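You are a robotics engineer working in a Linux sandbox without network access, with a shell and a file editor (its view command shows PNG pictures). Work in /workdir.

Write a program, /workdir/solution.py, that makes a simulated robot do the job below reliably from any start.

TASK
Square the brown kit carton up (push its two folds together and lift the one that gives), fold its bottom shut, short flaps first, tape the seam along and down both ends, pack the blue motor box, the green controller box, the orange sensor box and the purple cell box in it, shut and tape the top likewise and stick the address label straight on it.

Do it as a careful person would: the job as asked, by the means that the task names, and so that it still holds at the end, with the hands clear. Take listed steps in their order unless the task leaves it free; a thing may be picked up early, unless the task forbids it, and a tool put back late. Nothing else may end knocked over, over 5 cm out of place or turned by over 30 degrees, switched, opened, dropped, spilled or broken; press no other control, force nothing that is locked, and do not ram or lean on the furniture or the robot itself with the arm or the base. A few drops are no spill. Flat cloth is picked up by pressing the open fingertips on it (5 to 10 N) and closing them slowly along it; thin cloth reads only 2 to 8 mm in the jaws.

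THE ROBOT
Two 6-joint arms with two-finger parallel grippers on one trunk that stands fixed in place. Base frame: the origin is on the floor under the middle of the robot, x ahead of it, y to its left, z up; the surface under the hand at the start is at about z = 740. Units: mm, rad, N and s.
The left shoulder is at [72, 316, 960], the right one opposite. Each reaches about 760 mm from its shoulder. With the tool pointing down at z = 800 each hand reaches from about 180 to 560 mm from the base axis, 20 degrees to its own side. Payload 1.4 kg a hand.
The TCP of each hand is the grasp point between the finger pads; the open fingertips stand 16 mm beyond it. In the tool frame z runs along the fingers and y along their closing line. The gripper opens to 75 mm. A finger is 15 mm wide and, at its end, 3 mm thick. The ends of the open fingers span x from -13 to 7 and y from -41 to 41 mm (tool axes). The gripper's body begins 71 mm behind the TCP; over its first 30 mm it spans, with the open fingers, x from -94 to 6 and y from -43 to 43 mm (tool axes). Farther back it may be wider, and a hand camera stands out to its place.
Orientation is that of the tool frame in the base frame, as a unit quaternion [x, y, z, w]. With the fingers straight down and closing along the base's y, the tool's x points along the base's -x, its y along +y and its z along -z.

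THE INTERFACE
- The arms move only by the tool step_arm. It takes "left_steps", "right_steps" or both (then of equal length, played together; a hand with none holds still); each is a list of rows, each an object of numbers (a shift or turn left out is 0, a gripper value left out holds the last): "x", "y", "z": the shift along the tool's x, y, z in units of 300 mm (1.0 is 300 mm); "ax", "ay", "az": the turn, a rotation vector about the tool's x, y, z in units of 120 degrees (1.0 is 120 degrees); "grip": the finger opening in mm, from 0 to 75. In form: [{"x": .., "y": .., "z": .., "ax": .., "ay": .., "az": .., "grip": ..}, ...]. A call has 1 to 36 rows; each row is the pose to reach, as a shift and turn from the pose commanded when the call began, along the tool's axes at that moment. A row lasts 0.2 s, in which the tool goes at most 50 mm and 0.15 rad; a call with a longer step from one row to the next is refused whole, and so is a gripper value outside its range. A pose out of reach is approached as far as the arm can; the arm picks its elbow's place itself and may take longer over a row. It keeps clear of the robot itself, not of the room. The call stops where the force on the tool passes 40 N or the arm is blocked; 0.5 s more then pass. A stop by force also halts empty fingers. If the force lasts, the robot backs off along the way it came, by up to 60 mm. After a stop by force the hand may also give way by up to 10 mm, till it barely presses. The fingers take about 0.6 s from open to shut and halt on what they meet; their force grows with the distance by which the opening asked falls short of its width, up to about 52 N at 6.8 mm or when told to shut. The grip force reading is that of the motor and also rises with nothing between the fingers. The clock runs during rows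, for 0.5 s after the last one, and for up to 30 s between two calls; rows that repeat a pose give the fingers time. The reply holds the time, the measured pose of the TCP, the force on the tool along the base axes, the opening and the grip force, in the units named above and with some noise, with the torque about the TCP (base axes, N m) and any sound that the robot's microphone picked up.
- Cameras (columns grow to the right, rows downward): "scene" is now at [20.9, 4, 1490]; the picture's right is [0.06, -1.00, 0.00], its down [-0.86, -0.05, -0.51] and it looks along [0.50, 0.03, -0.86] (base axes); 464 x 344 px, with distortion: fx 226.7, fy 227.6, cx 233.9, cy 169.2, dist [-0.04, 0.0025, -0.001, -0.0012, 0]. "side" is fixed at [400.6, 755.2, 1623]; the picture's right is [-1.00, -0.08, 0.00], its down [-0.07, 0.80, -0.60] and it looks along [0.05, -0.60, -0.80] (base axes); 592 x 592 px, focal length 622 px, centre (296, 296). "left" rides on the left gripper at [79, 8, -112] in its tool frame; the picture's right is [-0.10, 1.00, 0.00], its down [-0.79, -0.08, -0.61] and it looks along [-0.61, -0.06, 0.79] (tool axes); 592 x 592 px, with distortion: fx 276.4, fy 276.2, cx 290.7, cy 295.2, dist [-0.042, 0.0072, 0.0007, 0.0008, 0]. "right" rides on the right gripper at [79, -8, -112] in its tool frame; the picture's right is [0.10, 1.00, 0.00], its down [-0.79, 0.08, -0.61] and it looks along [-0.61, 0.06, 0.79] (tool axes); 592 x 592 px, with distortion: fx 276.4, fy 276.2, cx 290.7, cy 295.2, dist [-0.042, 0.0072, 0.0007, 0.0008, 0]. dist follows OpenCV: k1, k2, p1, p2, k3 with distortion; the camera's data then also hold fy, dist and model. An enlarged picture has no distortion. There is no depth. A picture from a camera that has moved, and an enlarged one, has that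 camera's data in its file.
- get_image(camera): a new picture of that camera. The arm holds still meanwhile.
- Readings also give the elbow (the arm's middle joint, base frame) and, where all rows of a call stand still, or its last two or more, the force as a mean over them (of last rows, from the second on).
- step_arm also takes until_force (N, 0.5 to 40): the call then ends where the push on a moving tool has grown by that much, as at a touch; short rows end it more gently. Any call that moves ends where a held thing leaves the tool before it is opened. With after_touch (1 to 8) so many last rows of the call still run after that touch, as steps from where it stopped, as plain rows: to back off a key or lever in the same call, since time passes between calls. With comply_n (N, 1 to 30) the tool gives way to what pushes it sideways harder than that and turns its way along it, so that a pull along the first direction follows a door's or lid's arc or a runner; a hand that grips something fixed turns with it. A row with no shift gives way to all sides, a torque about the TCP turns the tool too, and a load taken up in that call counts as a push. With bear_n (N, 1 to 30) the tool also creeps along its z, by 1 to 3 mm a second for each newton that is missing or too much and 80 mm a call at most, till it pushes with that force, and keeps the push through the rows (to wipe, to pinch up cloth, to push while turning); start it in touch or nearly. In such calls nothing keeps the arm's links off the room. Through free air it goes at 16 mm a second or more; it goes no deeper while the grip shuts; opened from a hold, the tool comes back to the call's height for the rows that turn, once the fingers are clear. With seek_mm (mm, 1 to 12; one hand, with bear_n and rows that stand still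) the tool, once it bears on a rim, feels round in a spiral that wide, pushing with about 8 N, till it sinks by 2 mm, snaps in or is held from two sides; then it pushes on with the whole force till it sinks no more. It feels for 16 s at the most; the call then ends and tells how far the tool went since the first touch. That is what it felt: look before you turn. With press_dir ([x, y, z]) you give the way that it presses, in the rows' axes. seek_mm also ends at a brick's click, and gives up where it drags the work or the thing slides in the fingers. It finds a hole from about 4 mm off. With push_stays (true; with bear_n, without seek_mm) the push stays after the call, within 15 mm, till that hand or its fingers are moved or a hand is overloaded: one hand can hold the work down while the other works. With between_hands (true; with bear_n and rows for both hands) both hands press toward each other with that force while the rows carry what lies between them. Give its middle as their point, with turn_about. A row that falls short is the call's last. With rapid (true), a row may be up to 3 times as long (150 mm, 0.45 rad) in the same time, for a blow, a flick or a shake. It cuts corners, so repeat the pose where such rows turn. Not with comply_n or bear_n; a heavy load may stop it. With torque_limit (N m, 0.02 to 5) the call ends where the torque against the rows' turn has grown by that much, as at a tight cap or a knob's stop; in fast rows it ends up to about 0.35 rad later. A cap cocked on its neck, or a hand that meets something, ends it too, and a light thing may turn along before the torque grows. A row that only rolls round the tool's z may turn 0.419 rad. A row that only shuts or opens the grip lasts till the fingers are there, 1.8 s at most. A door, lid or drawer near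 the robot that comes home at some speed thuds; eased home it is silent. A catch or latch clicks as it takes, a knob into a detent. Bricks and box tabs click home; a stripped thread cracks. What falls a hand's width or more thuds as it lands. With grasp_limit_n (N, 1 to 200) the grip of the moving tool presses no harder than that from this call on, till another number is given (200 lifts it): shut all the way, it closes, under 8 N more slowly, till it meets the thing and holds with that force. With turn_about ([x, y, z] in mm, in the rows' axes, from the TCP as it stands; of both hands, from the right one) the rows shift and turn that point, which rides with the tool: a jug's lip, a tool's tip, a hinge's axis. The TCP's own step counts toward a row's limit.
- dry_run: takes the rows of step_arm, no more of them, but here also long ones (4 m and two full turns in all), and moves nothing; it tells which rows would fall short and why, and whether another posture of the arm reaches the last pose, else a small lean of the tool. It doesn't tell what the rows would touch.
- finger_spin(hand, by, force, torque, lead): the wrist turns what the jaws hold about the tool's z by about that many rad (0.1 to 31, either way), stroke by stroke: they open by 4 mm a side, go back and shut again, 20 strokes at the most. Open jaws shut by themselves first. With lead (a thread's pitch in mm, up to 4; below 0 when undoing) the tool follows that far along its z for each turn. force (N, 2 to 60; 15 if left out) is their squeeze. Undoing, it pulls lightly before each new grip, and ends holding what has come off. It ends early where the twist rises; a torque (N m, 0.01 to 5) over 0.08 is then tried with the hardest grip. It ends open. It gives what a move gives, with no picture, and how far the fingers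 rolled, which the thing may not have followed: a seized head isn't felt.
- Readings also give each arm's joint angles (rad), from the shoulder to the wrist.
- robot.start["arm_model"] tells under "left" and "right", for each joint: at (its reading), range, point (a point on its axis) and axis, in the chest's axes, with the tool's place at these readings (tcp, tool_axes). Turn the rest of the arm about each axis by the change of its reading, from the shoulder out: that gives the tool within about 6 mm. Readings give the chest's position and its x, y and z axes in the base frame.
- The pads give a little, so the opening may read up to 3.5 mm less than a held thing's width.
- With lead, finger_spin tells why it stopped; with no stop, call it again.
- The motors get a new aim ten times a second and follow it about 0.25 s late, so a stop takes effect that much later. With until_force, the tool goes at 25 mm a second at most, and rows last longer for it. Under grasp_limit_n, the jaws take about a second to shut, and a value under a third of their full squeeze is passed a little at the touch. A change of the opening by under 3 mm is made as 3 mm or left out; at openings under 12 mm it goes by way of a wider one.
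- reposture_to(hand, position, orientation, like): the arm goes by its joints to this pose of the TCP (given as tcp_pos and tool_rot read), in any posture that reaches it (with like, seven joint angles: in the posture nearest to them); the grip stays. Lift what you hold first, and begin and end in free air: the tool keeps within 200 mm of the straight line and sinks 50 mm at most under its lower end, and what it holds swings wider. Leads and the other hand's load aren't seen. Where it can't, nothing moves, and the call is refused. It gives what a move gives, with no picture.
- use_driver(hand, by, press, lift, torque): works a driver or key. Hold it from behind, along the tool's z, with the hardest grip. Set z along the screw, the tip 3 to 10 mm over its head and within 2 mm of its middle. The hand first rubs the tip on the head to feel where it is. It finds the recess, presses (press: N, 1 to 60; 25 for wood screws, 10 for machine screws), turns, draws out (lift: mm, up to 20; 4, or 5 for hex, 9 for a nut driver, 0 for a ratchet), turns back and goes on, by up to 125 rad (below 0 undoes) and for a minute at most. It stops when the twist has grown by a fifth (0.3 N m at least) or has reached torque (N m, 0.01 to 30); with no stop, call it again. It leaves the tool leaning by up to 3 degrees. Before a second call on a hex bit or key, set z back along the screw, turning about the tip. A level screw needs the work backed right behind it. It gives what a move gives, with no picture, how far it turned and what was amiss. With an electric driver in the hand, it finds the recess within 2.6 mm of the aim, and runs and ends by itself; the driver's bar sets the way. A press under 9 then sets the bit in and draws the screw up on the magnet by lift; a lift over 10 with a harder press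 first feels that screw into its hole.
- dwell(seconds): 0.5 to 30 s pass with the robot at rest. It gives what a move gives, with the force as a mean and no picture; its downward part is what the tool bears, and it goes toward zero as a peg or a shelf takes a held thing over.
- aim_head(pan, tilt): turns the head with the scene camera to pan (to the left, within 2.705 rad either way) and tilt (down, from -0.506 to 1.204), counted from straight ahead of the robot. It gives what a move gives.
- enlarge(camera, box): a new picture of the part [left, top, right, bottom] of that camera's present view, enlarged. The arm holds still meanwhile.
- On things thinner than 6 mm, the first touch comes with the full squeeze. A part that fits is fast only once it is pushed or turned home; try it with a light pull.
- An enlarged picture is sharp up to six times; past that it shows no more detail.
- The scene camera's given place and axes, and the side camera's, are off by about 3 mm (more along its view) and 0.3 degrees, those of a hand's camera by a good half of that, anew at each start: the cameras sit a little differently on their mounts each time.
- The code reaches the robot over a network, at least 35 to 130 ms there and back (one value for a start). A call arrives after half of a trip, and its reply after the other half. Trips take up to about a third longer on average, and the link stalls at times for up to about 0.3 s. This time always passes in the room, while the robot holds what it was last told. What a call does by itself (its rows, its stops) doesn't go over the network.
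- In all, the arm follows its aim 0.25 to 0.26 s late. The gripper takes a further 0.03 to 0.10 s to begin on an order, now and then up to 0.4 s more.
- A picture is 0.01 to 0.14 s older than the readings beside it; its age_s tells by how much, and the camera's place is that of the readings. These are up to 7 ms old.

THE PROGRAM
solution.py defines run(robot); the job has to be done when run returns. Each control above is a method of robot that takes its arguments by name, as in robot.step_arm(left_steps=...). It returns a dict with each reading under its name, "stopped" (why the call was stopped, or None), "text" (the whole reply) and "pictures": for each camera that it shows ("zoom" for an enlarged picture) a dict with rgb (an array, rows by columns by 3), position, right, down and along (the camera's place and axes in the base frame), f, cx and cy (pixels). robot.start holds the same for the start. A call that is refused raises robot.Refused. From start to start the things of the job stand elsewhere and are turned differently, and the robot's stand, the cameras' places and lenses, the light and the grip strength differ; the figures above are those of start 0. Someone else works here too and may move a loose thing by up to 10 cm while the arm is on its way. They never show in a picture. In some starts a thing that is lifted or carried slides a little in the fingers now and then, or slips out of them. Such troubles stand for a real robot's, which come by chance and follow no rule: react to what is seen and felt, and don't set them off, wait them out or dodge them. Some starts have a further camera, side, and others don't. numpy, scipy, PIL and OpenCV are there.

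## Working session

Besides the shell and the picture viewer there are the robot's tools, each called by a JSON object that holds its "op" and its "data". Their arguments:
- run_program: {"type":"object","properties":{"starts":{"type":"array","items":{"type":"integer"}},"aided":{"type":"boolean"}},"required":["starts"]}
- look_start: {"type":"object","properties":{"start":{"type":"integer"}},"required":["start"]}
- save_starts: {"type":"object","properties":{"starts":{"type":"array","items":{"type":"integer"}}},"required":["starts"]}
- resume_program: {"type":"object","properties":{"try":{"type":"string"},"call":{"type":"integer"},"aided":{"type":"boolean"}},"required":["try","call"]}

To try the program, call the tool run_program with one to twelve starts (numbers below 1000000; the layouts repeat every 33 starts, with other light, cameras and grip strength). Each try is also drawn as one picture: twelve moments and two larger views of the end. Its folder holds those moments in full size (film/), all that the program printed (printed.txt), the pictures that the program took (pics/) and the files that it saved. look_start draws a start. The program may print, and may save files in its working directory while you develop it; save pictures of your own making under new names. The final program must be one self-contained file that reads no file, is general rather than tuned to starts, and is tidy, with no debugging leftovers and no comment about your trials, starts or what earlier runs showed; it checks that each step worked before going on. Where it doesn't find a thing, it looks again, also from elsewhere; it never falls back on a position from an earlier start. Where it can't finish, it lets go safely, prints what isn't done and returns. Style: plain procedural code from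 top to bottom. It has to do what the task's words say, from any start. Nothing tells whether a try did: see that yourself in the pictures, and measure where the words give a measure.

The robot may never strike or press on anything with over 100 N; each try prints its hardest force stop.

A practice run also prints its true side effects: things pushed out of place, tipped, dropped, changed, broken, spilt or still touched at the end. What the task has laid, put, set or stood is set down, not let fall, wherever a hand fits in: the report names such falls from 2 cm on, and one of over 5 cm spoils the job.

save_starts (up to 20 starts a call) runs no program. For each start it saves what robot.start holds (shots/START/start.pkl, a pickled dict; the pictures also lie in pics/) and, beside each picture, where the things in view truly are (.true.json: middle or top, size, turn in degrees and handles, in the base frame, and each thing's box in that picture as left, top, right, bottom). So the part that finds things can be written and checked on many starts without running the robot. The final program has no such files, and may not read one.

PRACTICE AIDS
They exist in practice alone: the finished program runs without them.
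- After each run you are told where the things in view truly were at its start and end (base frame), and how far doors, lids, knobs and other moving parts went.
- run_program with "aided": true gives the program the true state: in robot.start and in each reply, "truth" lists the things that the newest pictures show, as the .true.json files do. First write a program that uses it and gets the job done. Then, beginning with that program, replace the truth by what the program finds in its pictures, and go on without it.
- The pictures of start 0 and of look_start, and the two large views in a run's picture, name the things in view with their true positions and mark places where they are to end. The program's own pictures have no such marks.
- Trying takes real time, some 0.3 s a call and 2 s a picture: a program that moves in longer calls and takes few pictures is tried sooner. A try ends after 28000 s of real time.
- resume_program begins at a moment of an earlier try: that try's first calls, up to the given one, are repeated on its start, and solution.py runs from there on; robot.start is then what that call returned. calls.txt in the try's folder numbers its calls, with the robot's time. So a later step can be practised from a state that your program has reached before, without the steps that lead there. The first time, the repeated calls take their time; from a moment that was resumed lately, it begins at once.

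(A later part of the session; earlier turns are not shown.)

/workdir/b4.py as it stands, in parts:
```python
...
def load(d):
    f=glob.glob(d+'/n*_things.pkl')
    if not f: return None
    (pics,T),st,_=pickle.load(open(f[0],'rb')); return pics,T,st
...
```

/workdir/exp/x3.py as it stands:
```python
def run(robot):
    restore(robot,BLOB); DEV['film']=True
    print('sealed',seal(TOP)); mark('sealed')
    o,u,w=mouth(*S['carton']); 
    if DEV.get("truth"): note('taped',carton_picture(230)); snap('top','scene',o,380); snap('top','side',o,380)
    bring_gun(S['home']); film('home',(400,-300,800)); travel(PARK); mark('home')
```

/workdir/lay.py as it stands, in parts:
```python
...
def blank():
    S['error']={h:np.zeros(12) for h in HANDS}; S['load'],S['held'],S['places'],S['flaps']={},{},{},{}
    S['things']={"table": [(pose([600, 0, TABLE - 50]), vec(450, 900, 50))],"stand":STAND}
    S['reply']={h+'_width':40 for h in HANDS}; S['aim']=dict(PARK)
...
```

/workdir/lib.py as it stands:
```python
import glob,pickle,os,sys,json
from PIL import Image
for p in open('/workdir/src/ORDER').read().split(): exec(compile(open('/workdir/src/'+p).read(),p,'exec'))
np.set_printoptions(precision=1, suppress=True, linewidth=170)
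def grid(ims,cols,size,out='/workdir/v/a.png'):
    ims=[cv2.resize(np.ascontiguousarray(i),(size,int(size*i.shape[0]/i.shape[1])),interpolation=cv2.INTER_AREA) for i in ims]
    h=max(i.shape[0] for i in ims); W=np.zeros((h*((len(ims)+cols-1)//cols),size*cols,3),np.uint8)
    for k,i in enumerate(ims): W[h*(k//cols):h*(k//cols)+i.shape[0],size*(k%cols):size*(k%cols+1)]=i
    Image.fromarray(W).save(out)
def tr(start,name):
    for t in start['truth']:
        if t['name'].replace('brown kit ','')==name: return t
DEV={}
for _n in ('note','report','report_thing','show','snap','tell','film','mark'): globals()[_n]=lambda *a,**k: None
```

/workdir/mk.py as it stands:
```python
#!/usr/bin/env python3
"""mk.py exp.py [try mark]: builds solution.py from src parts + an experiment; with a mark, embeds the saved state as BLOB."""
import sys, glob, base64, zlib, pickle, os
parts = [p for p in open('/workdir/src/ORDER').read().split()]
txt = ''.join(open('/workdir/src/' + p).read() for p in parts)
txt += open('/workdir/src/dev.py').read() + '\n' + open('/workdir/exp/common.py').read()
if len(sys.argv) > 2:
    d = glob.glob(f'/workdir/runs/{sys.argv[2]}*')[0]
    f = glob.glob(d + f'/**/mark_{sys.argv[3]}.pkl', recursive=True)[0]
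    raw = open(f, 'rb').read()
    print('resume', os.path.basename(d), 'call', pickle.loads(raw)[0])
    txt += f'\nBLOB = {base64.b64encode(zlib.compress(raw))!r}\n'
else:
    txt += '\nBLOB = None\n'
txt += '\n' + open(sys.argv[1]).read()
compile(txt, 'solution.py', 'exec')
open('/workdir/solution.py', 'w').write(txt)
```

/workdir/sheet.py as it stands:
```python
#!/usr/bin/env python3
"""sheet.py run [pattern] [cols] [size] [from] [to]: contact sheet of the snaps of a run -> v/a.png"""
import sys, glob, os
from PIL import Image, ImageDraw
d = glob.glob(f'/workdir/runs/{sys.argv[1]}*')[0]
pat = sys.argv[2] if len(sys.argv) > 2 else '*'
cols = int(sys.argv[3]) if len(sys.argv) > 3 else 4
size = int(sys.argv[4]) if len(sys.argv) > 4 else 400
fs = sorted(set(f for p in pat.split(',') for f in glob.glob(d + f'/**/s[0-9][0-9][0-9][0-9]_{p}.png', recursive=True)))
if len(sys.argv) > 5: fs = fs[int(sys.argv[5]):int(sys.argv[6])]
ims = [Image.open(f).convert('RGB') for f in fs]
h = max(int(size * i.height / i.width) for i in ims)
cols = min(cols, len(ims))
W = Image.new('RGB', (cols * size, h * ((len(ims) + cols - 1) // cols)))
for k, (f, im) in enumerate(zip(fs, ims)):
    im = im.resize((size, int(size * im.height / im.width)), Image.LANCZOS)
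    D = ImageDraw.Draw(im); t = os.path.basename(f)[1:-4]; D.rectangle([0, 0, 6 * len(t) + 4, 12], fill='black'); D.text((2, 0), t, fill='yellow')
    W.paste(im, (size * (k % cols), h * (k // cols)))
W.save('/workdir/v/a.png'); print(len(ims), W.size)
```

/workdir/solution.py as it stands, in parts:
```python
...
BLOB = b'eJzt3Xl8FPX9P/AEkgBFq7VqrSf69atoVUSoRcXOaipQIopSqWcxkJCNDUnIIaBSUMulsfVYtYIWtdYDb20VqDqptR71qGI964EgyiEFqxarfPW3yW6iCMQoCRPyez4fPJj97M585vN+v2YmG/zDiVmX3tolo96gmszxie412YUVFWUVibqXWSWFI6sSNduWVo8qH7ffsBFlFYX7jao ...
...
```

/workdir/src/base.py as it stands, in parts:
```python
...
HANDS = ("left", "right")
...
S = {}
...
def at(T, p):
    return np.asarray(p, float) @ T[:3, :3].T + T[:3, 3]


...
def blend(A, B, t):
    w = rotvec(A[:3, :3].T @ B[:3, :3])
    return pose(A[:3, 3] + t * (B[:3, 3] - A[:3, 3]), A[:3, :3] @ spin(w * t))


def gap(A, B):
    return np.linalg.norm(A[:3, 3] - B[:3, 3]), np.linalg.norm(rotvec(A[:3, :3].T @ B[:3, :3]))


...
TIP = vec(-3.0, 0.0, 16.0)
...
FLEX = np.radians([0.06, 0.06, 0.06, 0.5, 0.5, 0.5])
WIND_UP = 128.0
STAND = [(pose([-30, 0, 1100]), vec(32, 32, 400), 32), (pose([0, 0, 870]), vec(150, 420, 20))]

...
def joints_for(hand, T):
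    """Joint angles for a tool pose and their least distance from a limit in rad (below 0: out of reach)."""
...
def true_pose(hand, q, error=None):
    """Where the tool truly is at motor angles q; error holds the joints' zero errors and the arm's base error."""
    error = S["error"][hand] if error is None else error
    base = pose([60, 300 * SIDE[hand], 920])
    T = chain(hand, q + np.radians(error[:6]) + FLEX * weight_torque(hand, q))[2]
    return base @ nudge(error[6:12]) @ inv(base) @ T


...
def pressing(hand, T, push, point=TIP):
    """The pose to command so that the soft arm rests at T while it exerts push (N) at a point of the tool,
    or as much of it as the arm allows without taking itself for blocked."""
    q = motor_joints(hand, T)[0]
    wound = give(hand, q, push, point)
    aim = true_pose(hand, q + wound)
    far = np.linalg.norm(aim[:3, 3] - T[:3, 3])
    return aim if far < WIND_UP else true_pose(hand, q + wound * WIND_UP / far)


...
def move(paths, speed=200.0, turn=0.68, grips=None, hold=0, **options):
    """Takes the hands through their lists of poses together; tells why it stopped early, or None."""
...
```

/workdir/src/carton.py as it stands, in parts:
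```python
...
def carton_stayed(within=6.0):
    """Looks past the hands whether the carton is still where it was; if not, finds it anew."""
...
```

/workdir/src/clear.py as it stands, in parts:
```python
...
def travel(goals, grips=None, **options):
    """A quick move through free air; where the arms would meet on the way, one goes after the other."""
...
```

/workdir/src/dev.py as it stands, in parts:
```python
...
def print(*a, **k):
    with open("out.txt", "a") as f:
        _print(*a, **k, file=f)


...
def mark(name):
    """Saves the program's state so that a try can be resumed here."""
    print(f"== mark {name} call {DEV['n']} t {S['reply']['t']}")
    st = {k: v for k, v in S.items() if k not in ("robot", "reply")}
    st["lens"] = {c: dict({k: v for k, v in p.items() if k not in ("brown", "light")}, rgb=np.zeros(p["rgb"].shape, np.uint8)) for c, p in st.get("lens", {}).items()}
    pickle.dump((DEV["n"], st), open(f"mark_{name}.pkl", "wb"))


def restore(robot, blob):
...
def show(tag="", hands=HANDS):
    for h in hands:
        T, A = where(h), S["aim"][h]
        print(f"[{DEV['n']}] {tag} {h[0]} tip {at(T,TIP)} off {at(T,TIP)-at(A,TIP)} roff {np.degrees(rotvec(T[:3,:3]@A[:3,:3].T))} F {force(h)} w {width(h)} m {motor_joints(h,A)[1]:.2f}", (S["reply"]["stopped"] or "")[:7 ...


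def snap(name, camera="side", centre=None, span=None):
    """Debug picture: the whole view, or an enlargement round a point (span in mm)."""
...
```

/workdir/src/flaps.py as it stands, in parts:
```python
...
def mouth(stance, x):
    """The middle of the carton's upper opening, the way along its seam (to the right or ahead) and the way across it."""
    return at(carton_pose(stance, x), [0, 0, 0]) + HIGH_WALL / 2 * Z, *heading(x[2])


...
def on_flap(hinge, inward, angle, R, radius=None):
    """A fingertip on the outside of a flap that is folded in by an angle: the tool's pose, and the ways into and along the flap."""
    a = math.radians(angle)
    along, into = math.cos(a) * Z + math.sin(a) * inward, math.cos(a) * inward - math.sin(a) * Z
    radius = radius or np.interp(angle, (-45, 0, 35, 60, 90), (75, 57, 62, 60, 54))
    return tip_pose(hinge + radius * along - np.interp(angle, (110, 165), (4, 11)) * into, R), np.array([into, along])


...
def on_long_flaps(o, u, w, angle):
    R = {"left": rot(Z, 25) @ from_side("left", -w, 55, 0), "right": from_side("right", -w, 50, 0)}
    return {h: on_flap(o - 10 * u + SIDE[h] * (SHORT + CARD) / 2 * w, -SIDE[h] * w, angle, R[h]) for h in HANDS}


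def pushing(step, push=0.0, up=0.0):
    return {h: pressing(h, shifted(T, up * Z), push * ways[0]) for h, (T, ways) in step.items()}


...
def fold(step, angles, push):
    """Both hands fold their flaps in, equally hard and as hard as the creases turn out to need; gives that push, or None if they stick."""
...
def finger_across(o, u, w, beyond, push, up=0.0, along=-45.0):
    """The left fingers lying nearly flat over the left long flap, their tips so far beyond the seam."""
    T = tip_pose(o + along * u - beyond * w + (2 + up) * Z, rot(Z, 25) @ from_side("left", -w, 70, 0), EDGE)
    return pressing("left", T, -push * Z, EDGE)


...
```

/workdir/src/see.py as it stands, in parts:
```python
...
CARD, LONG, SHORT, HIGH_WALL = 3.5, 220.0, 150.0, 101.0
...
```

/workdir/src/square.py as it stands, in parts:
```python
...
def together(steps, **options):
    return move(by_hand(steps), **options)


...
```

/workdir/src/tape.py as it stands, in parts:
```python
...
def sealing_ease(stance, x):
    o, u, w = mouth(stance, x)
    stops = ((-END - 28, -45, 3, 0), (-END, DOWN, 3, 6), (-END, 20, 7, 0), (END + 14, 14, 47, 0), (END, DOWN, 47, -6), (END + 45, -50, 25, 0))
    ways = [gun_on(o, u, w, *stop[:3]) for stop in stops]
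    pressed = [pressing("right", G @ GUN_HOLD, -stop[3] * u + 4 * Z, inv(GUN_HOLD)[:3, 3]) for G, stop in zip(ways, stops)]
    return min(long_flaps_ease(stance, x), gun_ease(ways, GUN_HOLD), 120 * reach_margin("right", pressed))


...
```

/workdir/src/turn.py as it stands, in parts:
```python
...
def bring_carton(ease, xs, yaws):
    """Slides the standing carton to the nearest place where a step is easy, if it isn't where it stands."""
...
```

```bash
cd /workdir; cat > d2.py <<'E'
import json,glob
from lay import *
blank()
for r in ('050','052','054','056','059','080','082'):
    L=[json.loads(l) for l in open(f'runs/{r}_start45/rec.jsonl')]
    for i,l in enumerate(L):
        if l['stop'] and 'blocked' in l['stop']:
            h='left' if 'left' in l['stop'] else 'right'
            print(r,l['n'],l['stop'][:75])
            for k in (i-2,i-1):
                A,T=np.array(L[k][h]['aim']),np.array(L[k][h]['T'])
                dq=joints_for(h,A)[0]-joints_for(h,T)[0]; d,a=gap(A,T)
                print('    ',L[k]['n'],round(d),round(math.degrees(a)),np.degrees(dq),'q',np.degrees(joints_for(h,A)[0]),'aim',A[:3,3], 'w',L[k][h]['w'])
st=pickle.load(open('runs/082_start45/mark_sealed.pkl','rb'))[1]; S.update(st)
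o,u,w=mouth(*S['carton'])
R=on_long_flaps(o,u,w,90)['right'][0][:3,:3]
aside = on_flap(o + 40 * u - (SHORT + CARD) / 2 * w, w, 90, R, 50)[0]
for F in (6,8,10,12):
    A=pressing('right',aside,-F*Z); print(F,gap(A,aside),np.degrees(joints_for('right',A)[0]-joints_for('right',aside)[0]),A[:3,3], at(A,TIP))
for r in ('070',):
    L=[json.loads(l) for l in open(f'runs/{r}_start45/rec.jsonl')]
    for l in L:
        for h in HANDS:
            A,T=np.array(l[h]['aim']),np.array(l[h]['T']); d,a=gap(A,T)
            print(l['n'],h[0],round(d),round(math.degrees(a)),A[:3,3],np.degrees(joints_for(h,A)[0]-joints_for(h,T)[0]),end=' | ')
        print()
E
python3 d2.py
```

```text
050 128 stopped in row 4 (left hand): the arm was blocked; the commanded pose is no
     124 71 15 [ 1.8  0.6  2.4  9.8 -4.   2.3] q [ 25.7  20.6 102.1  12.1  50.3 -61.3] aim [475.1  15.6 950.9] w 0.0
     126 102 21 [ 2.6  1.2  3.6 12.9 -5.8  3. ] q [ 26.7  18.3 110.2   6.7  52.4 -60.3] aim [455.2  21.4 927.6] w 0.0
050 130 stopped in row 12 (left hand): the arm was blocked; the commanded pose is n
     126 102 21 [ 2.6  1.2  3.6 12.9 -5.8  3. ] q [ 26.7  18.3 110.2   6.7  52.4 -60.3] aim [455.2  21.4 927.6] w 0.0
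     128 0 0 [0. 0. 0. 0. 0. 0.] q [ 24.3  17.1 111.3 -17.6  62.8 -64.2] aim [ 539.3   38.8 1003.5] w 0.0
052 139 stopped in row 2 (left hand): the arm was blocked; the commanded pose is no
     135 128 24 [ 2.6  3.7  6.3 14.3 -3.8 -1.5] q [ 28.9  27.6  91.9  42.1  57.5 -55.7] aim [412.7  38.2 895.5] w 4.6
     137 161 31 [ 2.5  5.1  7.2 18.4 -1.  -0.1] q [ 28.7  28.7  97.5  38.3  60.8 -55.5] aim [404.1  55.6 860.4] w 9.2
054 160 stopped in row 1 (left hand): the arm was blocked; the commanded pose is no
     156 115 22 [ 0.7  5.5  4.1 12.1 -0.2  1.4] q [ 28.6  27.2  96.3  34.4  59.9 -55.9] aim [424.7  41.7 881.1] w 2.5
     158 145 27 [ 0.4  7.4  5.3 13.8  1.8  1.8] q [ 28.2  29.   98.8  33.8  62.3 -55.9] aim [417.7  56.9 854.4] w 2.8
056 157 stopped in row 4 (right hand): the arm was blocked (hand on something outsi
     153 70 12 [-0.7  2.7  2.4  6.9  2.2 -0.9] q [ 43.1  15.7 118.1  -1.8  93.1  25.7] aim [390.9  23.  896.9] w 0.0
     155 92 16 [-0.5  4.3  2.9  8.8  0.2 -0.6] q [ 43.2  18.9 120.2  -2.1  90.8  25.7] aim [373.6  17.8 860.6] w 0.0
056 158 stopped in row 7 (right hand): the arm was blocked (hand on something outsi
     155 92 16 [-0.5  4.3  2.9  8.8  0.2 -0.6] q [ 43.2  18.9 120.2  -2.1  90.8  25.7] aim [373.6  17.8 860.6] w 0.0
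     157 0 0 [0. 0. 0. 0. 0. 0.] q [ 43.4  15.3 117.6 -14.9  89.9  26.6] aim [412.4  60.4 944. ] w 0.0
059 168 stopped in row 1 (left hand): the arm was blocked (hand on something outsid
     164 102 24 [ 1.9  2.   4.1 16.8 -2.1  1.5] q [ 20.1  23.1  90.5  59.4  49.7 -63. ] aim [390.   96.6 932.5] w 41.2
     166 116 28 [ 2.   2.4  4.6 19.4 -2.2  1.7] q [ 20.3  23.5  91.1  61.8  49.4 -62.5] aim [377.   99.2 928. ] w 40.9
080 418 stopped in row 4 (right hand): the arm was blocked (hand on something outsi
     416 78 14 [ 0.3  2.6  3.1  8.3  1.5 -0.1] q [ 41.8  30.5 110.2   4.   72.3 -16.7] aim [375.1  33.6 818.1] w 69.7
     417 88 15 [ 0.1  3.3  3.4  8.7  1.8 -0. ] q [ 41.5  32.2 111.7   2.5  72.7 -16.6] aim [371.5  25.8 800.2] w 69.7
082 419 stopped in row 4 (right hand): the arm was blocked (hand on something outsi
     417 76 13 [ 0.1  2.5  3.   8.2  1.1 -0.7] q [ 41.7  30.3 110.    3.5  72.2 -16.6] aim [378.9  35.6 822.1] w 69.7
     418 81 14 [ 0.   2.8  3.1  8.5  1.3 -0.6] q [ 41.4  31.9 111.4   1.7  72.6 -16.6] aim [376.6  29.3 805.7] w 69.7
6 (np.float64(52.3298124980225), np.float64(0.1600906123194725)) [0.  2.4 1.7 4.9 1.4 0.1] [426.5  19.2 813.7] [431.3  31.2 803.7]
8 (np.float64(69.48353616845093), np.float64(0.21355812771398705)) [0.  3.1 2.3 6.6 1.9 0.2] [417.7  11.4 801.2] [422.1  23.  790.6]
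10 (np.float64(86.45274578608885), np.float64(0.2669956029043671)) [0.  3.9 2.8 8.3 2.3 0.2] [408.5   3.3 789.3] [412.5  14.5 778.2]
12 (np.float64(103.22594335982373), np.float64(0.3204042926242938)) [0.  4.7 3.4 9.9 2.8 0.3] [398.9  -5.  778.1] [402.5   5.8 766.4]
157 l 6 1 [ 450.8  138.4 1023.1] [ 0.3  0.9 -1.2 -0.  -0.7 -0.5] | 157 r 4 1 [ 375.7 -102.4 1024.3] [ 0.4  0.  -0.2 -0.5  0.2  0.1] | 
158 l 2 0 [444.1 118.5 984.1] [ 0.1  0.1 -0.6  0.4  0.2 -0.1] | 158 r 3 0 [382.5 -82.5 985.4] [ 0.1  0.4 -0.5 -0.2  0.1  0.1] | 
159 l 12 2 [429.6  91.4 985.8] [ 0.9 -0.2  0.3  0.3 -1.6 -0. ] | 159 r 11 2 [392.4 -55.8 993.1] [ 0.6  0.5 -0.5 -2.  -1.   0.3] | 
160 l 28 6 [409.2  67.5 982.4] [ 2.1  0.3  0.3  2.3 -3.5  0.2] | 160 r 17 4 [398.3 -31.4 997.5] [ 1.2  1.  -0.3 -3.5 -1.7 -0.1] | 
161 l 25 5 [407.2  63.5 971.7] [ 1.7  1.   0.3  2.6 -2.5  0.3] | 161 r 13 2 [396.  -29.8 978.6] [ 0.9  1.8 -0.  -1.1 -0.6  0.2] | 
162 l 29 6 [403.6  59.5 956.5] [ 1.6  1.8  0.9  2.5 -1.   0.5] | 162 r 25 4 [393.3 -28.5 957.4] [ 0.9  2.2  1.2 -0.1  0.5  0.5] | 
163 l 40 8 [397.1  59.3 931.9] [1.  2.1 2.  3.4 1.1 0.8] | 163 r 42 8 [388.2 -29.7 930.3] [0.5 2.1 2.1 3.2 1.7 0.1] | 
164 l 48 10 [397.7  66.3 908.3] [-0.1  2.6  1.8  4.9  3.3  0.3] | 164 r 59 12 [381.7 -37.9 903.9] [ 0.2  2.2  2.5  6.7  2.9 -0.2] | 
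165 l 56 12 [403.   77.1 889. ] [-0.3  2.7  2.4  5.1  5.3  0.1] | 165 r 70 14 [376.4 -47.1 883.5] [-0.2  2.9  2.8  7.7  3.1 -0.2] | 
166 l 73 17 [355.1  91.9 869.3] [-0.2  3.6  3.2  7.5  8.3  0.6] | 166 r 108 21 [405.6 -78.5 853.6] [-0.3  5.8  3.7 11.4  5.1 -1.4] | 
167 l 113 24 [313.6  68.6 836.9] [-0.4  5.9  4.8 12.2  9.2 -0.4] | 167 r 108 21 [405.6 -78.5 853.6] [-0.3  5.7  3.8 11.2  5.1 -1.2] | 
168 l 113 25 [313.6  68.6 836.9] [-0.3  5.8  4.8 12.5  9.6 -0.3] | 168 r 5 1 [ 422.3 -140.6 1008.7] [-0.4 -0.1 -0.9  1.2 -0.7 -0.7] | 
```

```bash
cd /workdir; cat > d3.py <<'E'
import json,glob,re
from lay import *
blank()
rows=[]
for f in sorted(glob.glob('runs/0[2-8]*_start*/rec.jsonl')):
    L=list(map(json.loads,open(f)))
    n={int(m[1]):int(m[2]) for m in re.finditer(r"#(\d+) step_arm \{'\w+': (\d+)",open(f.replace('rec.jsonl','log.txt')).read())}
    for p,l in zip(L,L[1:]):
        if l['stop']: continue
        for h in HANDS:
            A,T=np.array(l[h]['aim']),np.array(l[h]['T']); A0,T0=np.array(p[h]['aim']),np.array(p[h]['T'])
            d=gap(A,T)[0]; dc=A[:3,3]-A0[:3,3]; dm=T[:3,3]-T0[:3,3]
            if d>75 and np.linalg.norm(dc)>28:
                rows.append((f[5:8],l['n'],h[0],n.get(l['n']),round(gap(A0,T0)[0]),round(d),round(np.linalg.norm(dc)),round(np.linalg.norm(dm)),round(np.linalg.norm(l[h]['F']),1),round(A[2,3]),round(l[h]['w'])))
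print('run n hand rows lag0 lag cmdmove move F cmdz w')
for r in sorted(rows,key=lambda r:r[5]/r[8])[-45:]: print(*r)
print(len(rows))
E
python3 d3.py
```

```text
run n hand rows lag0 lag cmdmove move F cmdz w
057 158 r 4 87 86 59 3 18.8 878 0
038 34 l 6 8 91 82 2 19.8 692 0
061 168 l 3 70 93 36 3 20.1 864 43
077 313 l 2 92 93 28 33 19.8 854 0
077 311 r 2 97 91 32 21 19.3 910 70
059 158 r 4 88 87 48 2 18.3 869 0
038 37 r 8 13 136 131 6 28.3 831 0
021 57 r 3 67 102 40 34 20.8 774 0
059 169 l 10 0 113 150 37 22.8 864 41
061 156 r 4 96 79 52 1 15.6 875 0
069 167 r 2 60 98 38 3 19.3 868 70
058 159 r 4 58 91 39 6 17.9 861 0
057 157 r 4 54 87 38 5 16.9 866 0
060 172 l 3 64 97 41 7 18.5 864 41
072 193 l 11 3 142 152 17 25.6 813 0
070 167 l 13 73 113 58 48 20.1 837 0
052 135 l 3 93 128 40 3 22.5 895 5
058 172 l 2 111 101 36 18 17.6 878 41
071 201 l 5 115 83 71 60 14.4 860 0
069 168 r 5 98 119 54 14 20.3 855 69
058 172 r 2 81 83 36 1 13.7 865 0
077 318 l 7 0 102 104 11 16.7 805 0
059 162 l 2 69 79 30 23 12.7 947 41
069 169 l 13 81 125 58 22 19.6 837 0
057 166 l 2 95 108 31 5 16.9 886 42
059 157 r 5 43 88 40 13 13.5 862 0
072 182 l 4 114 156 48 1 23.6 816 0
069 168 l 5 31 81 65 14 12.2 869 0
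052 137 l 3 128 161 40 12 24.0 860 9
061 155 r 5 53 96 48 6 13.6 862 0
068 177 l 5 54 121 76 14 17.1 857 43
050 126 l 4 71 102 31 10 14.0 928 0
054 158 l 2 115 145 32 4 19.8 854 3
070 166 r 4 70 108 52 53 14.1 854 70
056 155 r 2 70 92 41 18 11.5 861 0
054 156 l 2 88 115 32 2 14.0 881 2
054 154 l 2 65 88 29 6 10.3 910 2
063 191 r 13 17 96 101 45 9.0 1038 22
063 194 r 7 96 94 66 61 8.0 1042 22
080 416 r 2 62 78 32 22 6.6 818 70
061 164 l 2 78 81 30 22 6.7 921 43
065 197 r 8 2 84 90 6 6.1 1047 22
067 220 r 15 0 96 145 64 6.9 1041 22
072 195 r 15 74 80 192 191 4.9 1045 22
025 108 r 9 2 80 96 19 3.4 942 22
56
```

```bash
cd /workdir; cat > exp/x4.py <<'E'
def run(robot):
    restore(robot,BLOB)
    stance='upright'
    bring_carton(lambda x: sealing_ease(stance, x), (430, 415, 445, 400, 460), (-22, -28, -15))
    travel(pushing(on_long_flaps(*mouth(*S["carton"]), -28), 0, 40), grips={"left": 0, "right": 70})
    carton_stayed()
    o, u, w = mouth(*S["carton"])
    def step(angle):
        return on_long_flaps(o, u, w, angle)
    together([pushing(step(-28)), pushing(step(-10))], speed=100)
    push = fold(step, (6, 18, 30), 7.8)
    push = fold(step, (43, 58, 74, 90), push)
    S['push']=push
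    mark('ninety')
    aside = on_flap(o + 40 * u - (SHORT + CARD) / 2 * w, w, 90, step(90)["right"][0][:3, :3], 50)[0]
    A=dict(S['aim']); B={"left": finger_across(o, u, w, -28, push + 4), "right": pressing("right", aside, -(push + 4) * Z)}
    snap('a','side',o,420)
    for t in (0.2,0.4,0.6,0.8,1):
        stop=move({h:blend(A[h],B[h],t) for h in HANDS},speed=80); show('t%.1f'%t)
        if stop: break
    snap('b','side',o,420); snap('b','right')
E
./mk.py exp/x4.py 080 rest
```

```text
resume 080_start45 call 396
```

{"op": "resume_program", "data": {"try": "080_start45", "call": 396, "aided": true}}

```text
start 45: the program ran to its end; ended at 589 s after 26 calls; force stops 0; side effects: kit carton back top is still touched; kit carton front top is still touched; picture: runs/083_start45/film.png
truly, at the start (base frame, mm): brown kit carton middle [479.0, 34.0, 742.0], turned -90.0 degrees; blue motor box middle [431.0, 501.0, 762.0], turned -42.0 degrees; brown kit carton inside top [435.0, 34.0, 818.0], turned -90.0 degrees; green controller box middle [499.0, 429.0, 759.0], turned -49.0 degrees; orange sensor box middle [354.0, 425.0, 760.0], turned -51.0 degrees; purple cell box middle [424.0, 353.0, 759.0], turned -40.0 degrees; address label middle [529.0, -450.0, 815.0], turned -90.0 degrees; red tape gun middle [476.0, -295.0, 769.0], turned 0.0 degrees; label feeder middle [555.0, -450.0, 777.0], turned -90.0 degrees; brown kit carton right bottom flap middle [394.0, -151.0, 744.0], turned to -0.0 degrees (shut 90.0, open 0.0); order board middle [425.0, 425.0, 744.0], turned -45.0 degrees; brown kit carton back bottom flap middle [390.0, -116.0, 751.0], turned to 0.0 degrees (shut 90.0, open 0.0); brown kit carton right wall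 middle [479.0, -151.0, 744.0], turned to 2.0 degrees (shut 90.0, open 0.0); brown kit carton back wall middle [479.0, -116.0, 751.0], turned to 178.0 degrees (shut 90.0, open 0.0); brown kit carton back top flap middle [568.0, -116.0, 751.0], turned to 0.0 degrees (shut 90.0, open 0.0)
truly, at the end (base frame, mm): brown kit carton middle [458.0, 167.0, 792.0], turned -24.0 degrees; blue motor box middle [424.0, 149.0, 760.0], turned 63.0 degrees; green controller box middle [401.0, 98.0, 758.0], turned 64.0 degrees; address label middle [529.0, -450.0, 815.0], turned -90.0 degrees; brown kit carton back top flap middle [417.0, 59.0, 848.0], turned to 82.6 degrees (shut 90.0, open 0.0); brown kit carton front top flap middle [443.0, 132.0, 847.0], turned to 83.4 degrees (shut 90.0, open 0.0); brown kit carton left top flap middle [363.0, 127.0, 835.0], turned to 95.8 degrees (shut 90.0, open 0.0); brown kit carton right top flap middle [497.0, 64.0, 838.0], turned to 92.2 degrees (shut 90.0, open 0.0); brown kit carton back wall middle [402.0, 24.0, 792.0], turned to 92.5 degrees (shut 90.0, open 0.0); brown kit carton left wall middle [327.0, 141.0, 792.0], turned to 87.5 degrees (shut 90.0, open 0.0); brown kit carton right wall middle [532.0, 50.0, 792.0], turned to 87.5 degrees (shut 90.0, open 0.0); brown kit carton back bottom flap middle [417.0, 59.0, 742.0], turned to 90.2 degrees (shut 90.0, open 0.0); brown kit carton left bottom flap middle [363.0, 127.0, 746.0], turned to 89.9 degrees (shut 90.0, open 0.0); order board middle [425.0, 425.0, 744.0], turned -45.0 degrees; kit carton leaflet middle [795.0, -15.0, 873.0], turned -90.0 degrees
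truly, parts that move: brown kit carton right bottom flap turns from 90 (shut) to 0 (open) degrees: -0 at the start, -0 to 89.9 on the way, 89.9 at the end; brown kit carton back bottom flap turns from 90 (shut) to 0 (open) degrees: 0 at the start, 0 to 90.2 on the way, 90.2 at the end; brown kit carton right wall turns from 90 (shut) to 0 (open) degrees: 2 at the start, 2 to 87.5 on the way, 87.5 at the end; brown kit carton back wall turns from 90 (shut) to 0 (open) degrees: 178 at the start, 92.5 to 178 on the way, 92.5 at the end; brown kit carton back top flap turns from 90 (shut) to 0 (open) degrees: 0 at the start, -0.8 to 90.4 on the way, 82.6 at the end; brown kit carton left wall turns from 90 (shut) to 0 (open) degrees: 87.5 at the start, 87.5 to 87.5 on the way, 87.5 at the end; brown kit carton left top flap turns from 90 (shut) to 0 (open) degrees: 95.9 at the start, 95.8 to 95.9 on the way, 95.8 at the end; brown kit carton front top flap turns from 90 (shut) to 0 (open) degrees: -1.3 at the start, -1.3 to 90.5 on the way, 83.4 at the end
```

```bash
cd /workdir; tail -n 12 runs/083_start45/out.txt | cut -c1-250; ./sheet.py 083 '*' 3 500
```

```text
[412] 30 7.6 {'l': ([-4.0, -3.0], 0.2), 'r': ([-1.0, -14.0], -0.5)} carton ([458.0, 167.0, 792.0], -24.0, 90) bbf=90.2 btf=28.7 bw=92.5 ftf=31.3 lbf=89.9 ltf=95.8 lw=87.5 rtf=92.2 rw=87.5
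[413] 43 7.5 {'l': ([-3.0, -3.0], 0.5), 'r': ([3.0, -14.0], 0.5)} carton ([458.0, 167.0, 792.0], -24.0, 90) bbf=90.2 btf=39.5 bw=92.5 ftf=46.2 lbf=89.9 ltf=95.8 lw=87.5 rtf=92.2 rw=87.5
[414] 58 7.5 {'l': ([-1.0, -3.0], 0.2), 'r': ([7.0, -15.0], -0.2)} carton ([458.0, 167.0, 792.0], -24.0, 90) bbf=90.2 btf=54.4 bw=92.5 ftf=61.8 lbf=89.9 ltf=95.8 lw=87.5 rtf=92.2 rw=87.5
[415] 74 7.9 {'l': ([-4.0, -3.0], -0.2), 'r': ([8.0, -13.0], -0.8)} carton ([458.0, 167.0, 792.0], -24.0, 90) bbf=90.2 btf=74.1 bw=92.5 ftf=84.3 lbf=89.9 ltf=95.8 lw=87.5 rtf=92.2 rw=87.5
[416] 90 7.3 {'l': ([7.0, 0.0], -0.7), 'r': ([11.0, -5.0], -1.9)} carton ([458.0, 167.0, 792.0], -24.0, 90) bbf=90.2 btf=90.4 bw=92.5 ftf=90.4 lbf=89.9 ltf=95.8 lw=87.5 rtf=92.2 rw=87.5
== mark ninety call 416 t 584.8
[418] t0.2 l tip [425.4 121.3 853.9] off [ 19.4 -22.2  40.8] roff [-7.9 -5.6 -1.8] F [ 1.5  0.1 10.7] w 0.0 m 0.65 
[418] t0.2 r tip [426.7  79.6 857.7] off [44.5 48.2 75.5] roff [ 12.1 -11.8   1.3] F [-1.5 -0.2 10.5] w 69.7 m 1.07 
[419] t0.4 l tip [418.2 123.6 854.2] off [ 20.1 -24.   44. ] roff [-8.9 -5.7 -1.5] F [ 0.9  0.7 10.8] w 0.0 m 0.61 
[419] t0.4 r tip [435.9  74.9 857.6] off [49.2 50.2 80.6] roff [ 12.6 -12.8   1.4] F [-1.6  0.4 12.4] w 69.7 m 1.05 
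[420] t0.6 l tip [410.1 124.  860.8] off [0. 0. 0.] roff [0. 0. 0.] F [ 0.4 -0.1  1.4] w 0.0 m 0.37 stopped in row 1 (right hand): the arm was blocked (hand on something 
[420] t0.6 r tip [447.4  78.5 863.2] off [0. 0. 0.] roff [0. 0. 0.] F [-0.2  0.5  1. ] w 69.7 m 0.96 stopped in row 1 (right hand): the arm was blocked (hand on something 
3 (1500, 500)
```

View /workdir/v/a.png

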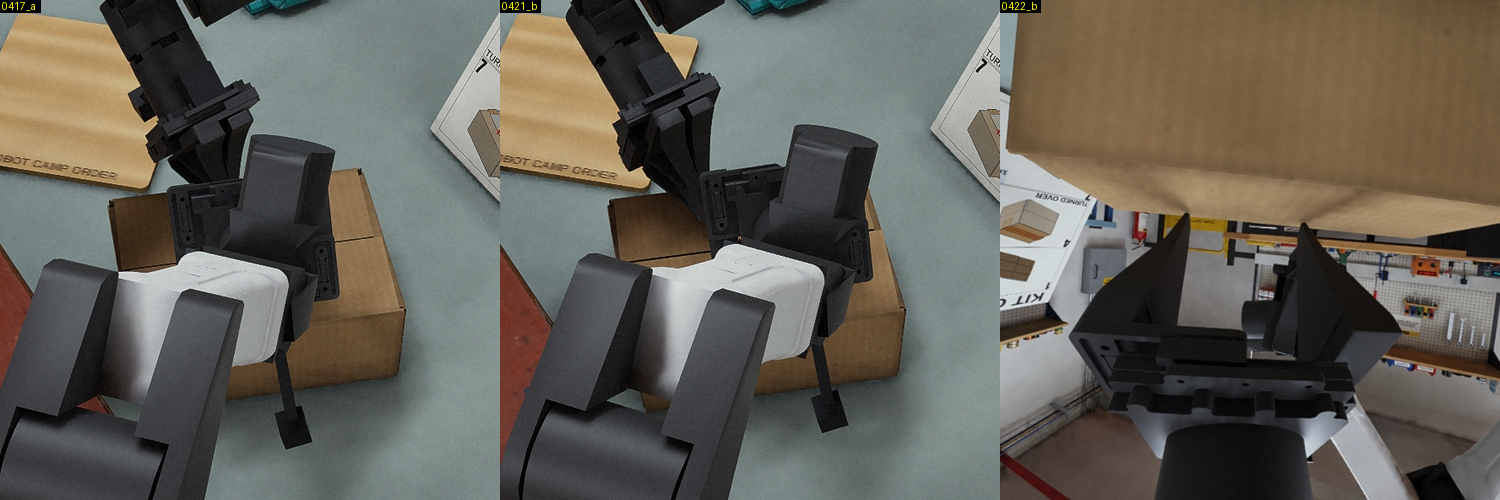

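```bash
cd /workdir; cat > d1.py <<'E'
import json,glob
from lay import *
blank()
rows=[]
for f in sorted(glob.glob('runs/0[2-8]*_start*/rec.jsonl')):
    for l in map(json.loads,open(f)):
        if l['stop']: continue
        for h in ('right',):
            A,T=np.array(l[h]['aim']),np.array(l[h]['T'])
            dq=joints_for(h,A)[0]-joints_for(h,T)[0]
            d,a=gap(A,T)
            rows.append((f[5:8],l['n'],h[0],d,math.degrees(a),*np.degrees(dq),*l[h]['F'],np.linalg.norm(l['left']['F']),l[h]['w'],A[2,3]))
for k,name in ((0,'d'),(5,'q4')):
    print(name)
    for r in sorted(rows,key=lambda r:-abs(r[3+k]))[:16]: print('  ',r[:3],np.array(r[3:]))
E
python3 d1.py; grep -h "^#41[89]\|^#420" runs/083_start45/log.txt | cut -c1-1500
```

```text
d
   ('038', 35, 'r') [141.5  29.1   9.6   1.3   2.2  10.1 -25.2   6.4   8.3 -31.7   0.   33.5   0.  827. ]
   ('038', 37, 'r') [135.9  26.6   9.6  -1.   -0.6  -3.8 -25.3   7.6   0.7 -28.3   0.3  28.1   0.  831. ]
   ('038', 38, 'r') [120.5  25.6   8.3   0.4   0.2   2.  -24.8   5.8   4.3 -28.4  -1.2  34.2   0.  826.8]
   ('069', 168, 'r') [118.6  23.5  -2.8   6.3   4.5   7.1  13.5   0.1  -9.3   2.3  17.9  12.2  69.2 855.1]
   ('069', 169, 'r') [113.2  21.8  -1.1   6.8   4.7   5.4  13.1   0.1  -9.5  -3.1  20.4  19.6  69.2 855.1]
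   ('070', 166, 'r') [108.5  20.8  -0.3   5.8   3.7  11.4   5.1  -1.4  -2.3   0.8  13.9  13.2  70.2 853.6]
   ('070', 167, 'r') [108.3  20.7  -0.3   5.7   3.8  11.2   5.1  -1.2  -0.8   0.8  14.8  20.1  70.2 853.6]
   ('052', 137, 'r') [104.8  17.2  -2.4   8.1   5.3   0.6   7.1   1.6 -15.   -3.   28.   24.    0.  846.7]
   ('083', 419, 'r') [102.2  18.   -0.2   4.4   3.5   9.9   2.1  -0.1  -1.6   0.4  12.4  10.9  69.7 788.3]
   ('021', 57, 'r') [102.2  12.1   1.4   8.3   1.9  -0.1   7.3  -1.1  -5.7  -9.4  17.6   2.    0.  774.1]
   ('069', 167, 'r') [ 98.5  16.6   0.3   5.8   4.9   6.3   3.1  -1.6  -3.1  -3.3  18.8   6.   70.2 868.1]
   ('077', 309, 'r') [ 96.7  20.5   1.9  -0.3  -3.6 -15.4  -5.2  -0.1 -11.2 -16.5  -0.7  16.9  70.4 941.1]
   ('067', 220, 'r') [  96.2   16.    -0.     4.1    4.7   11.3    4.6    5.4   -0.5    2.9    6.2   11.6   21.9 1041.3]
   ('063', 191, 'r') [  96.1   20.3    0.4    4.4    3.5   11.7   -1.5   -1.3   -3.    -1.5    8.4   17.9   21.9 1038.1]
   ('061', 155, 'r') [ 95.8  17.9  -0.2   5.1   3.6   9.1   4.3  -1.8   0.1  -0.8  13.6   2.5   0.  862.5]
   ('083', 418, 'r') [ 95.5  16.9  -0.2   4.1   3.2   9.6   1.9  -0.2  -1.5  -0.2  10.5  10.8  69.7 793.4]
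q4
   ('077', 309, 'r') [ 96.7  20.5   1.9  -0.3  -3.6 -15.4  -5.2  -0.1 -11.2 -16.5  -0.7  16.9  70.4 941.1]
   ('077', 307, 'r') [ 95.4  20.6   2.   -0.8  -3.2 -15.3  -5.1  -0.3 -10.2 -16.1  -0.1  13.4  70.4 961.4]
   ('077', 311, 'r') [ 91.   19.5   2.    0.2  -3.3 -15.   -5.1  -0.5 -11.2 -15.6   2.1  18.1  70.2 909.6]
   ('077', 313, 'r') [ 60.5  12.9   2.3   4.1  -2.1 -13.9  -3.9   0.4 -18.  -24.6  14.5  19.8  69.9 870.2]
   ('077', 305, 'r') [ 81.   17.2   1.7  -0.5  -3.1 -12.6  -4.4  -0.3  -6.2 -11.9   0.5   9.3  70.4 945.8]
   ('063', 194, 'r') [  94.1   19.2    0.6    4.1    3.5   11.7   -3.6    0.8   -2.4   -4.5    6.2   18.9   21.9 1041.7]
   ('077', 315, 'r') [ 42.8   6.1   2.3   6.8  -0.2 -11.7  -2.6   1.5 -16.7 -23.6  24.1  22.1  69.9 829.7]
   ('063', 191, 'r') [  96.1   20.3    0.4    4.4    3.5   11.7   -1.5   -1.3   -3.    -1.5    8.4   17.9   21.9 1038.1]
   ('070', 166, 'r') [108.5  20.8  -0.3   5.8   3.7  11.4   5.1  -1.4  -2.3   0.8  13.9  13.2  70.2 853.6]
   ('067', 220, 'r') [  96.2   16.    -0.     4.1    4.7   11.3    4.6    5.4   -0.5    2.9    6.2   11.6   21.9 1041.3]
   ('070', 167, 'r') [108.3  20.7  -0.3   5.7   3.8  11.2   5.1  -1.2  -0.8   0.8  14.8  20.1  70.2 853.6]
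   ('065', 197, 'r') [  84.4   17.3   -0.     3.2    3.1   10.6   -0.1   -0.6   -1.8   -1.2    5.7   19.3   21.9 1046.5]
   ('072', 195, 'r') [  79.5   15.6    0.3    1.6    3.    10.1   -1.8    4.1    1.7    1.     4.5   24.5   21.9 1045.3]
   ('038', 35, 'r') [141.5  29.1   9.6   1.3   2.2  10.1 -25.2   6.4   8.3 -31.7   0.   33.5   0.  827. ]
   ('025', 108, 'r') [ 80.3  16.6   0.2   2.4   2.2  10.   -0.3  -4.6   1.2  -1.6   2.7   6.   21.9 941.7]
   ('083', 419, 'r') [102.2  18.   -0.2   4.4   3.5   9.9   2.1  -0.1  -1.6   0.4  12.4  10.9  69.7 788.3]
#418 step_arm {'left_steps': 1, 'right_steps': 1} real 158.3 stopped=None | t: 586.0 | left_tcp_pos: [423.9, 130.7, 856.4] | left_tool_rot: [0.632, 0.608, -0.314, 0.364] | left_wrist_force: [1.5, 0.1, 10.7] | left_torque: [-0.04, 0.16, 0.06] | left_width: 0.0 | left_finger_force: 29.1 | left_joint angles: [0.148, 0.429, 0.0, 2.002, 0.403, 0.599, -1.297] | right_tcp_pos: [424.5, 54.9, 849.1] | right_tool_rot: [-0.505, 0.762, 0.225, 0.338] | right_wrist_force: [-1.5, -0.2, 10.5] | right_torque: [0.11, -0.09, -0.05] | right_width: 69.7 | right_finger_force: 0.1 | right_joint angles: [0.684, 0.562, 0.0, 1.826, -0.021, 1.215, -0.339] | left joints allow a turn about the tool's z of: [0.698, -3.491] | right joints allow a turn about the tool's z of: [2.443, -1.745]
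#419 step_arm {'left_steps': 1, 'right_steps': 1} real 163.2 stopped=None | t: 586.9 | left_tcp_pos: [416.4, 133.7, 855.0] | left_tool_rot: [0.621, 0.602, -0.331, 0.377] | left_wrist_force: [0.9, 0.7, 10.8] | left_torque: [-0.09, 0.12, 0.0] | left_width: 0.0 | left_finger_force: 29.5 | left_joint angles: [0.126, 0.424, 0.0, 2.044, 0.379, 0.545, -1.309] | right_tcp_pos: [433.2, 50.2, 848.6] | right_tool_rot: [-0.505, 0.762, 0.225, 0.337] | right_wrist_force: [-1.6, 0.4, 12.4] | right_torque: [0.12, 0.01, -0.1] | right_width: 69.7 | right_finger_force: 0.1 | right_joint angles: [0.663, 0.576, 0.0, 1.801, -0.002, 1.203, -0.354] | left joints allow a turn about the tool's z of: [0.698, -3.491] | right joints allow a turn about the tool's z of: [2.443, -1.745]
#420 step_arm {'left_steps': 1, 'right_steps': 1} real 171.6 stopped=stopped in row 1 (right hand): the arm was blocked (hand on something outside); the commanded pose is now the measured one | t: 588.4 | left_tcp_pos: [408.9, 132.9, 863.0] | left_tool_rot: [0.608, 0.577, -0.363, 0.408] | left_wrist_force: [0.4, -0.1, 1.4] | left_torque: [-0.03, 0.01, 0.04] | left_width: 0.0 | left_finger_force: 29.6 | left_joint angles: [0.096, 0.417, 0.0, 2.082, 0.36, 0.435, -1.344] | right_tcp_pos: [448.4, 57.4, 860.0] | right_tool_rot: [-0.505, 0.745, 0.239, 0.366] | right_wrist_force: [-0.2, 0.5, 1.0] | right_torque: [0.12, 0.04, -0.01] | right_width: 69.7 | right_finger_force: 0.0 | right_joint angles: [0.646, 0.586, 0.0, 1.777, -0.056, 1.162, -0.363] | left joints allow a turn about the tool's z of: [0.698, -3.491] | right joints allow a turn about the tool's z of: [2.443, -1.571] | stops so far: 1 | stopped in row 1 (right hand): the arm was blocked (hand on something outside); the commanded pose is now the measured one
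```

```bash
cd /workdir; cat > d1.py <<'E'
import json,glob
from lay import *
blank()
rows=[]
for f in sorted(glob.glob('runs/0[2-8]*_start*/rec.jsonl')):
    for l in map(json.loads,open(f)):
        if l['stop']: continue
        for h in HANDS:
            A,T=np.array(l[h]['aim']),np.array(l[h]['T'])
            d,a=gap(A,T); F=np.linalg.norm(l[h]['F'])
            if abs(l[h]['w']-22)<1.5 or d<40: continue
            rows.append((f[5:8],l['n'],h[0],round(d),round(F,1),round(math.degrees(a))))
for k in (3,4,5,6,7):
    print(k,[(r,round(r[3]-k*r[4])) for r in sorted(rows,key=lambda r:-(r[3]-k*r[4]))[:7]])
E
python3 d1.py
```

```text
3 [(('052', 137, 'l', 161, np.float64(24.0), 31), 89), (('054', 158, 'l', 145, np.float64(19.8), 27), 86), (('072', 182, 'l', 156, np.float64(23.6), 37), 85), (('072', 185, 'l', 154, np.float64(23.5), 36), 84), (('072', 186, 'l', 154, np.float64(23.5), 36), 84), (('072', 189, 'l', 154, np.float64(23.6), 36), 83), (('072', 187, 'l', 154, np.float64(23.7), 36), 83)]
4 [(('024', 109, 'l', 74, np.float64(0.9), 13), 70), (('024', 112, 'l', 74, np.float64(1.5), 13), 68), (('024', 110, 'l', 74, np.float64(1.8), 13), 67), (('054', 158, 'l', 145, np.float64(19.8), 27), 66), (('052', 137, 'l', 161, np.float64(24.0), 31), 65), (('072', 182, 'l', 156, np.float64(23.6), 37), 62), (('069', 170, 'l', 127, np.float64(16.7), 28), 60)]
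5 [(('024', 109, 'l', 74, np.float64(0.9), 13), 70), (('024', 112, 'l', 74, np.float64(1.5), 13), 66), (('024', 110, 'l', 74, np.float64(1.8), 13), 65), (('061', 164, 'l', 81, np.float64(6.7), 21), 48), (('054', 158, 'l', 145, np.float64(19.8), 27), 46), (('054', 156, 'l', 115, np.float64(14.0), 22), 45), (('080', 416, 'r', 78, np.float64(6.6), 14), 45)]
6 [(('024', 109, 'l', 74, np.float64(0.9), 13), 69), (('024', 112, 'l', 74, np.float64(1.5), 13), 65), (('024', 110, 'l', 74, np.float64(1.8), 13), 63), (('061', 164, 'l', 81, np.float64(6.7), 21), 41), (('080', 416, 'r', 78, np.float64(6.6), 14), 38), (('082', 416, 'r', 73, np.float64(5.9), 12), 38), (('083', 416, 'r', 89, np.float64(8.9), 16), 36)]
7 [(('024', 109, 'l', 74, np.float64(0.9), 13), 68), (('024', 112, 'l', 74, np.float64(1.5), 13), 64), (('024', 110, 'l', 74, np.float64(1.8), 13), 61), (('061', 164, 'l', 81, np.float64(6.7), 21), 34), (('080', 416, 'r', 78, np.float64(6.6), 14), 32), (('082', 416, 'r', 73, np.float64(5.9), 12), 32), (('082', 417, 'r', 76, np.float64(6.9), 13), 28)]
```

```bash
cd /workdir; python3 - <<'E'
import re
p='src/base.py'; s=open(p).read()
s=s.replace("WIND_UP = 128.0\n","WIND_UP, WIND_UP_PER_N = 34.0, 5.0\n")
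s=s.replace("""    aim = true_pose(hand, q + wound)
    far = np.linalg.norm(aim[:3, 3] - T[:3, 3])
    return aim if far < WIND_UP""","""    aim = true_pose(hand, q + wound)
    far = np.linalg.norm(aim[:3, 3] - T[:3, 3]) - WIND_UP_PER_N * np.linalg.norm(push)
    return aim if far < WIND_UP""")
open(p,'w').write(s)
p='src/flaps.py'; s=open(p).read()
s=s.replace('''"right": pressing("right", aside, -(push + 4) * Z)}''','''"right": pressing("right", aside, -(push + 2) * Z)}''')
open(p,'w').write(s)
E
./mk.py exp/x3.py 080 rest; ./dry.py | tail -5
```

```text
resume 080_start45 call 396
[452] [125.5 -67.   47.   -6.   -0.8] at [ 78.6   4.7 -33. ] lean 53 roll -3 trim [ 0.  -2.5 -2.5] F [0. 0. 0.] L [  88.7  -60.7 -101.2] apart 30 ['heard: rip snap']
[453] [133.5 -67.   25.   -4.   -0.8] at [ 87.1 -25.  -20. ] lean 31 roll -7 trim [ 0.  -2.5 -2.5] F [0. 0. 0.] L [  82.7  -63.  -101.3] apart 11 ['heard: rip snap']
[454] [170.5  40.   20.    0.    0. ] at [165.8 -35.9  93.3] lean 21 roll -9 trim [0. 0. 0.] F [0. 0. 0.] L [  70.5  -67.6 -100.9] apart 47 ['heard: rip snap']
sealed True
dry ok, t 111
```

{"op": "resume_program", "data": {"try": "080_start45", "call": 396, "aided": true}}

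```text
start 45: the program ran to its end; ended at 685 s after 84 calls; force stops 0; side effects: none; picture: runs/084_start45/film.png
truly, at the start (base frame, mm): brown kit carton middle [479.0, 34.0, 742.0], turned -90.0 degrees; blue motor box middle [431.0, 501.0, 762.0], turned -42.0 degrees; brown kit carton inside top [435.0, 34.0, 818.0], turned -90.0 degrees; green controller box middle [499.0, 429.0, 759.0], turned -49.0 degrees; orange sensor box middle [354.0, 425.0, 760.0], turned -51.0 degrees; purple cell box middle [424.0, 353.0, 759.0], turned -40.0 degrees; address label middle [529.0, -450.0, 815.0], turned -90.0 degrees; red tape gun middle [476.0, -295.0, 769.0], turned 0.0 degrees; label feeder middle [555.0, -450.0, 777.0], turned -90.0 degrees; brown kit carton right bottom flap middle [394.0, -151.0, 744.0], turned to -0.0 degrees (shut 90.0, open 0.0); order board middle [425.0, 425.0, 744.0], turned -45.0 degrees; brown kit carton back bottom flap middle [390.0, -116.0, 751.0], turned to 0.0 degrees (shut 90.0, open 0.0); brown kit carton right wall middle [479.0, -151.0, 744.0], turned to 2.0 degrees (shut 90.0, open 0.0); brown kit carton back wall middle [479.0, -116.0, 751.0], turned to 178.0 degrees (shut 90.0, open 0.0); brown kit carton back top flap middle [568.0, -116.0, 751.0], turned to 0.0 degrees (shut 90.0, open 0.0)
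truly, at the end (base frame, mm): brown kit carton middle [456.0, 165.0, 792.0], turned -24.0 degrees; blue motor box middle [422.0, 147.0, 760.0], turned 63.0 degrees; green controller box middle [399.0, 96.0, 758.0], turned 64.0 degrees; address label middle [529.0, -450.0, 815.0], turned -90.0 degrees; order board middle [425.0, 425.0, 744.0], turned -45.0 degrees; label feeder middle [555.0, -450.0, 777.0], turned -90.0 degrees; brown kit carton left wall middle [326.0, 139.0, 792.0], turned to 87.5 degrees (shut 90.0, open 0.0); red tape gun middle [479.0, -296.0, 769.0], turned 0.0 degrees; brown kit carton left top flap middle [361.0, 125.0, 835.0], turned to 95.8 degrees (shut 90.0, open 0.0)
truly, parts that move: brown kit carton right bottom flap turns from 90 (shut) to 0 (open) degrees: -0 at the start, -0 to 89.9 on the way, 89.9 at the end; brown kit carton back bottom flap turns from 90 (shut) to 0 (open) degrees: 0 at the start, 0 to 90.2 on the way, 90 at the end; brown kit carton right wall turns from 90 (shut) to 0 (open) degrees: 2 at the start, 2 to 87.5 on the way, 87.5 at the end; brown kit carton back wall turns from 90 (shut) to 0 (open) degrees: 178 at the start, 92.5 to 178 on the way, 92.5 at the end; brown kit carton back top flap turns from 90 (shut) to 0 (open) degrees: 0 at the start, -0.2 to 90.4 on the way, 90.3 at the end; brown kit carton left wall turns from 90 (shut) to 0 (open) degrees: 87.5 at the start, 87.5 to 87.5 on the way, 87.5 at the end; brown kit carton left top flap turns from 90 (shut) to 0 (open) degrees: 95.9 at the start, 95.8 to 95.9 on the way, 95.8 at the end; brown kit carton front top flap turns from 90 (shut) to 0 (open) degrees: -1.3 at the start, -1.3 to 90.5 on the way, 90.2 at the end
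```

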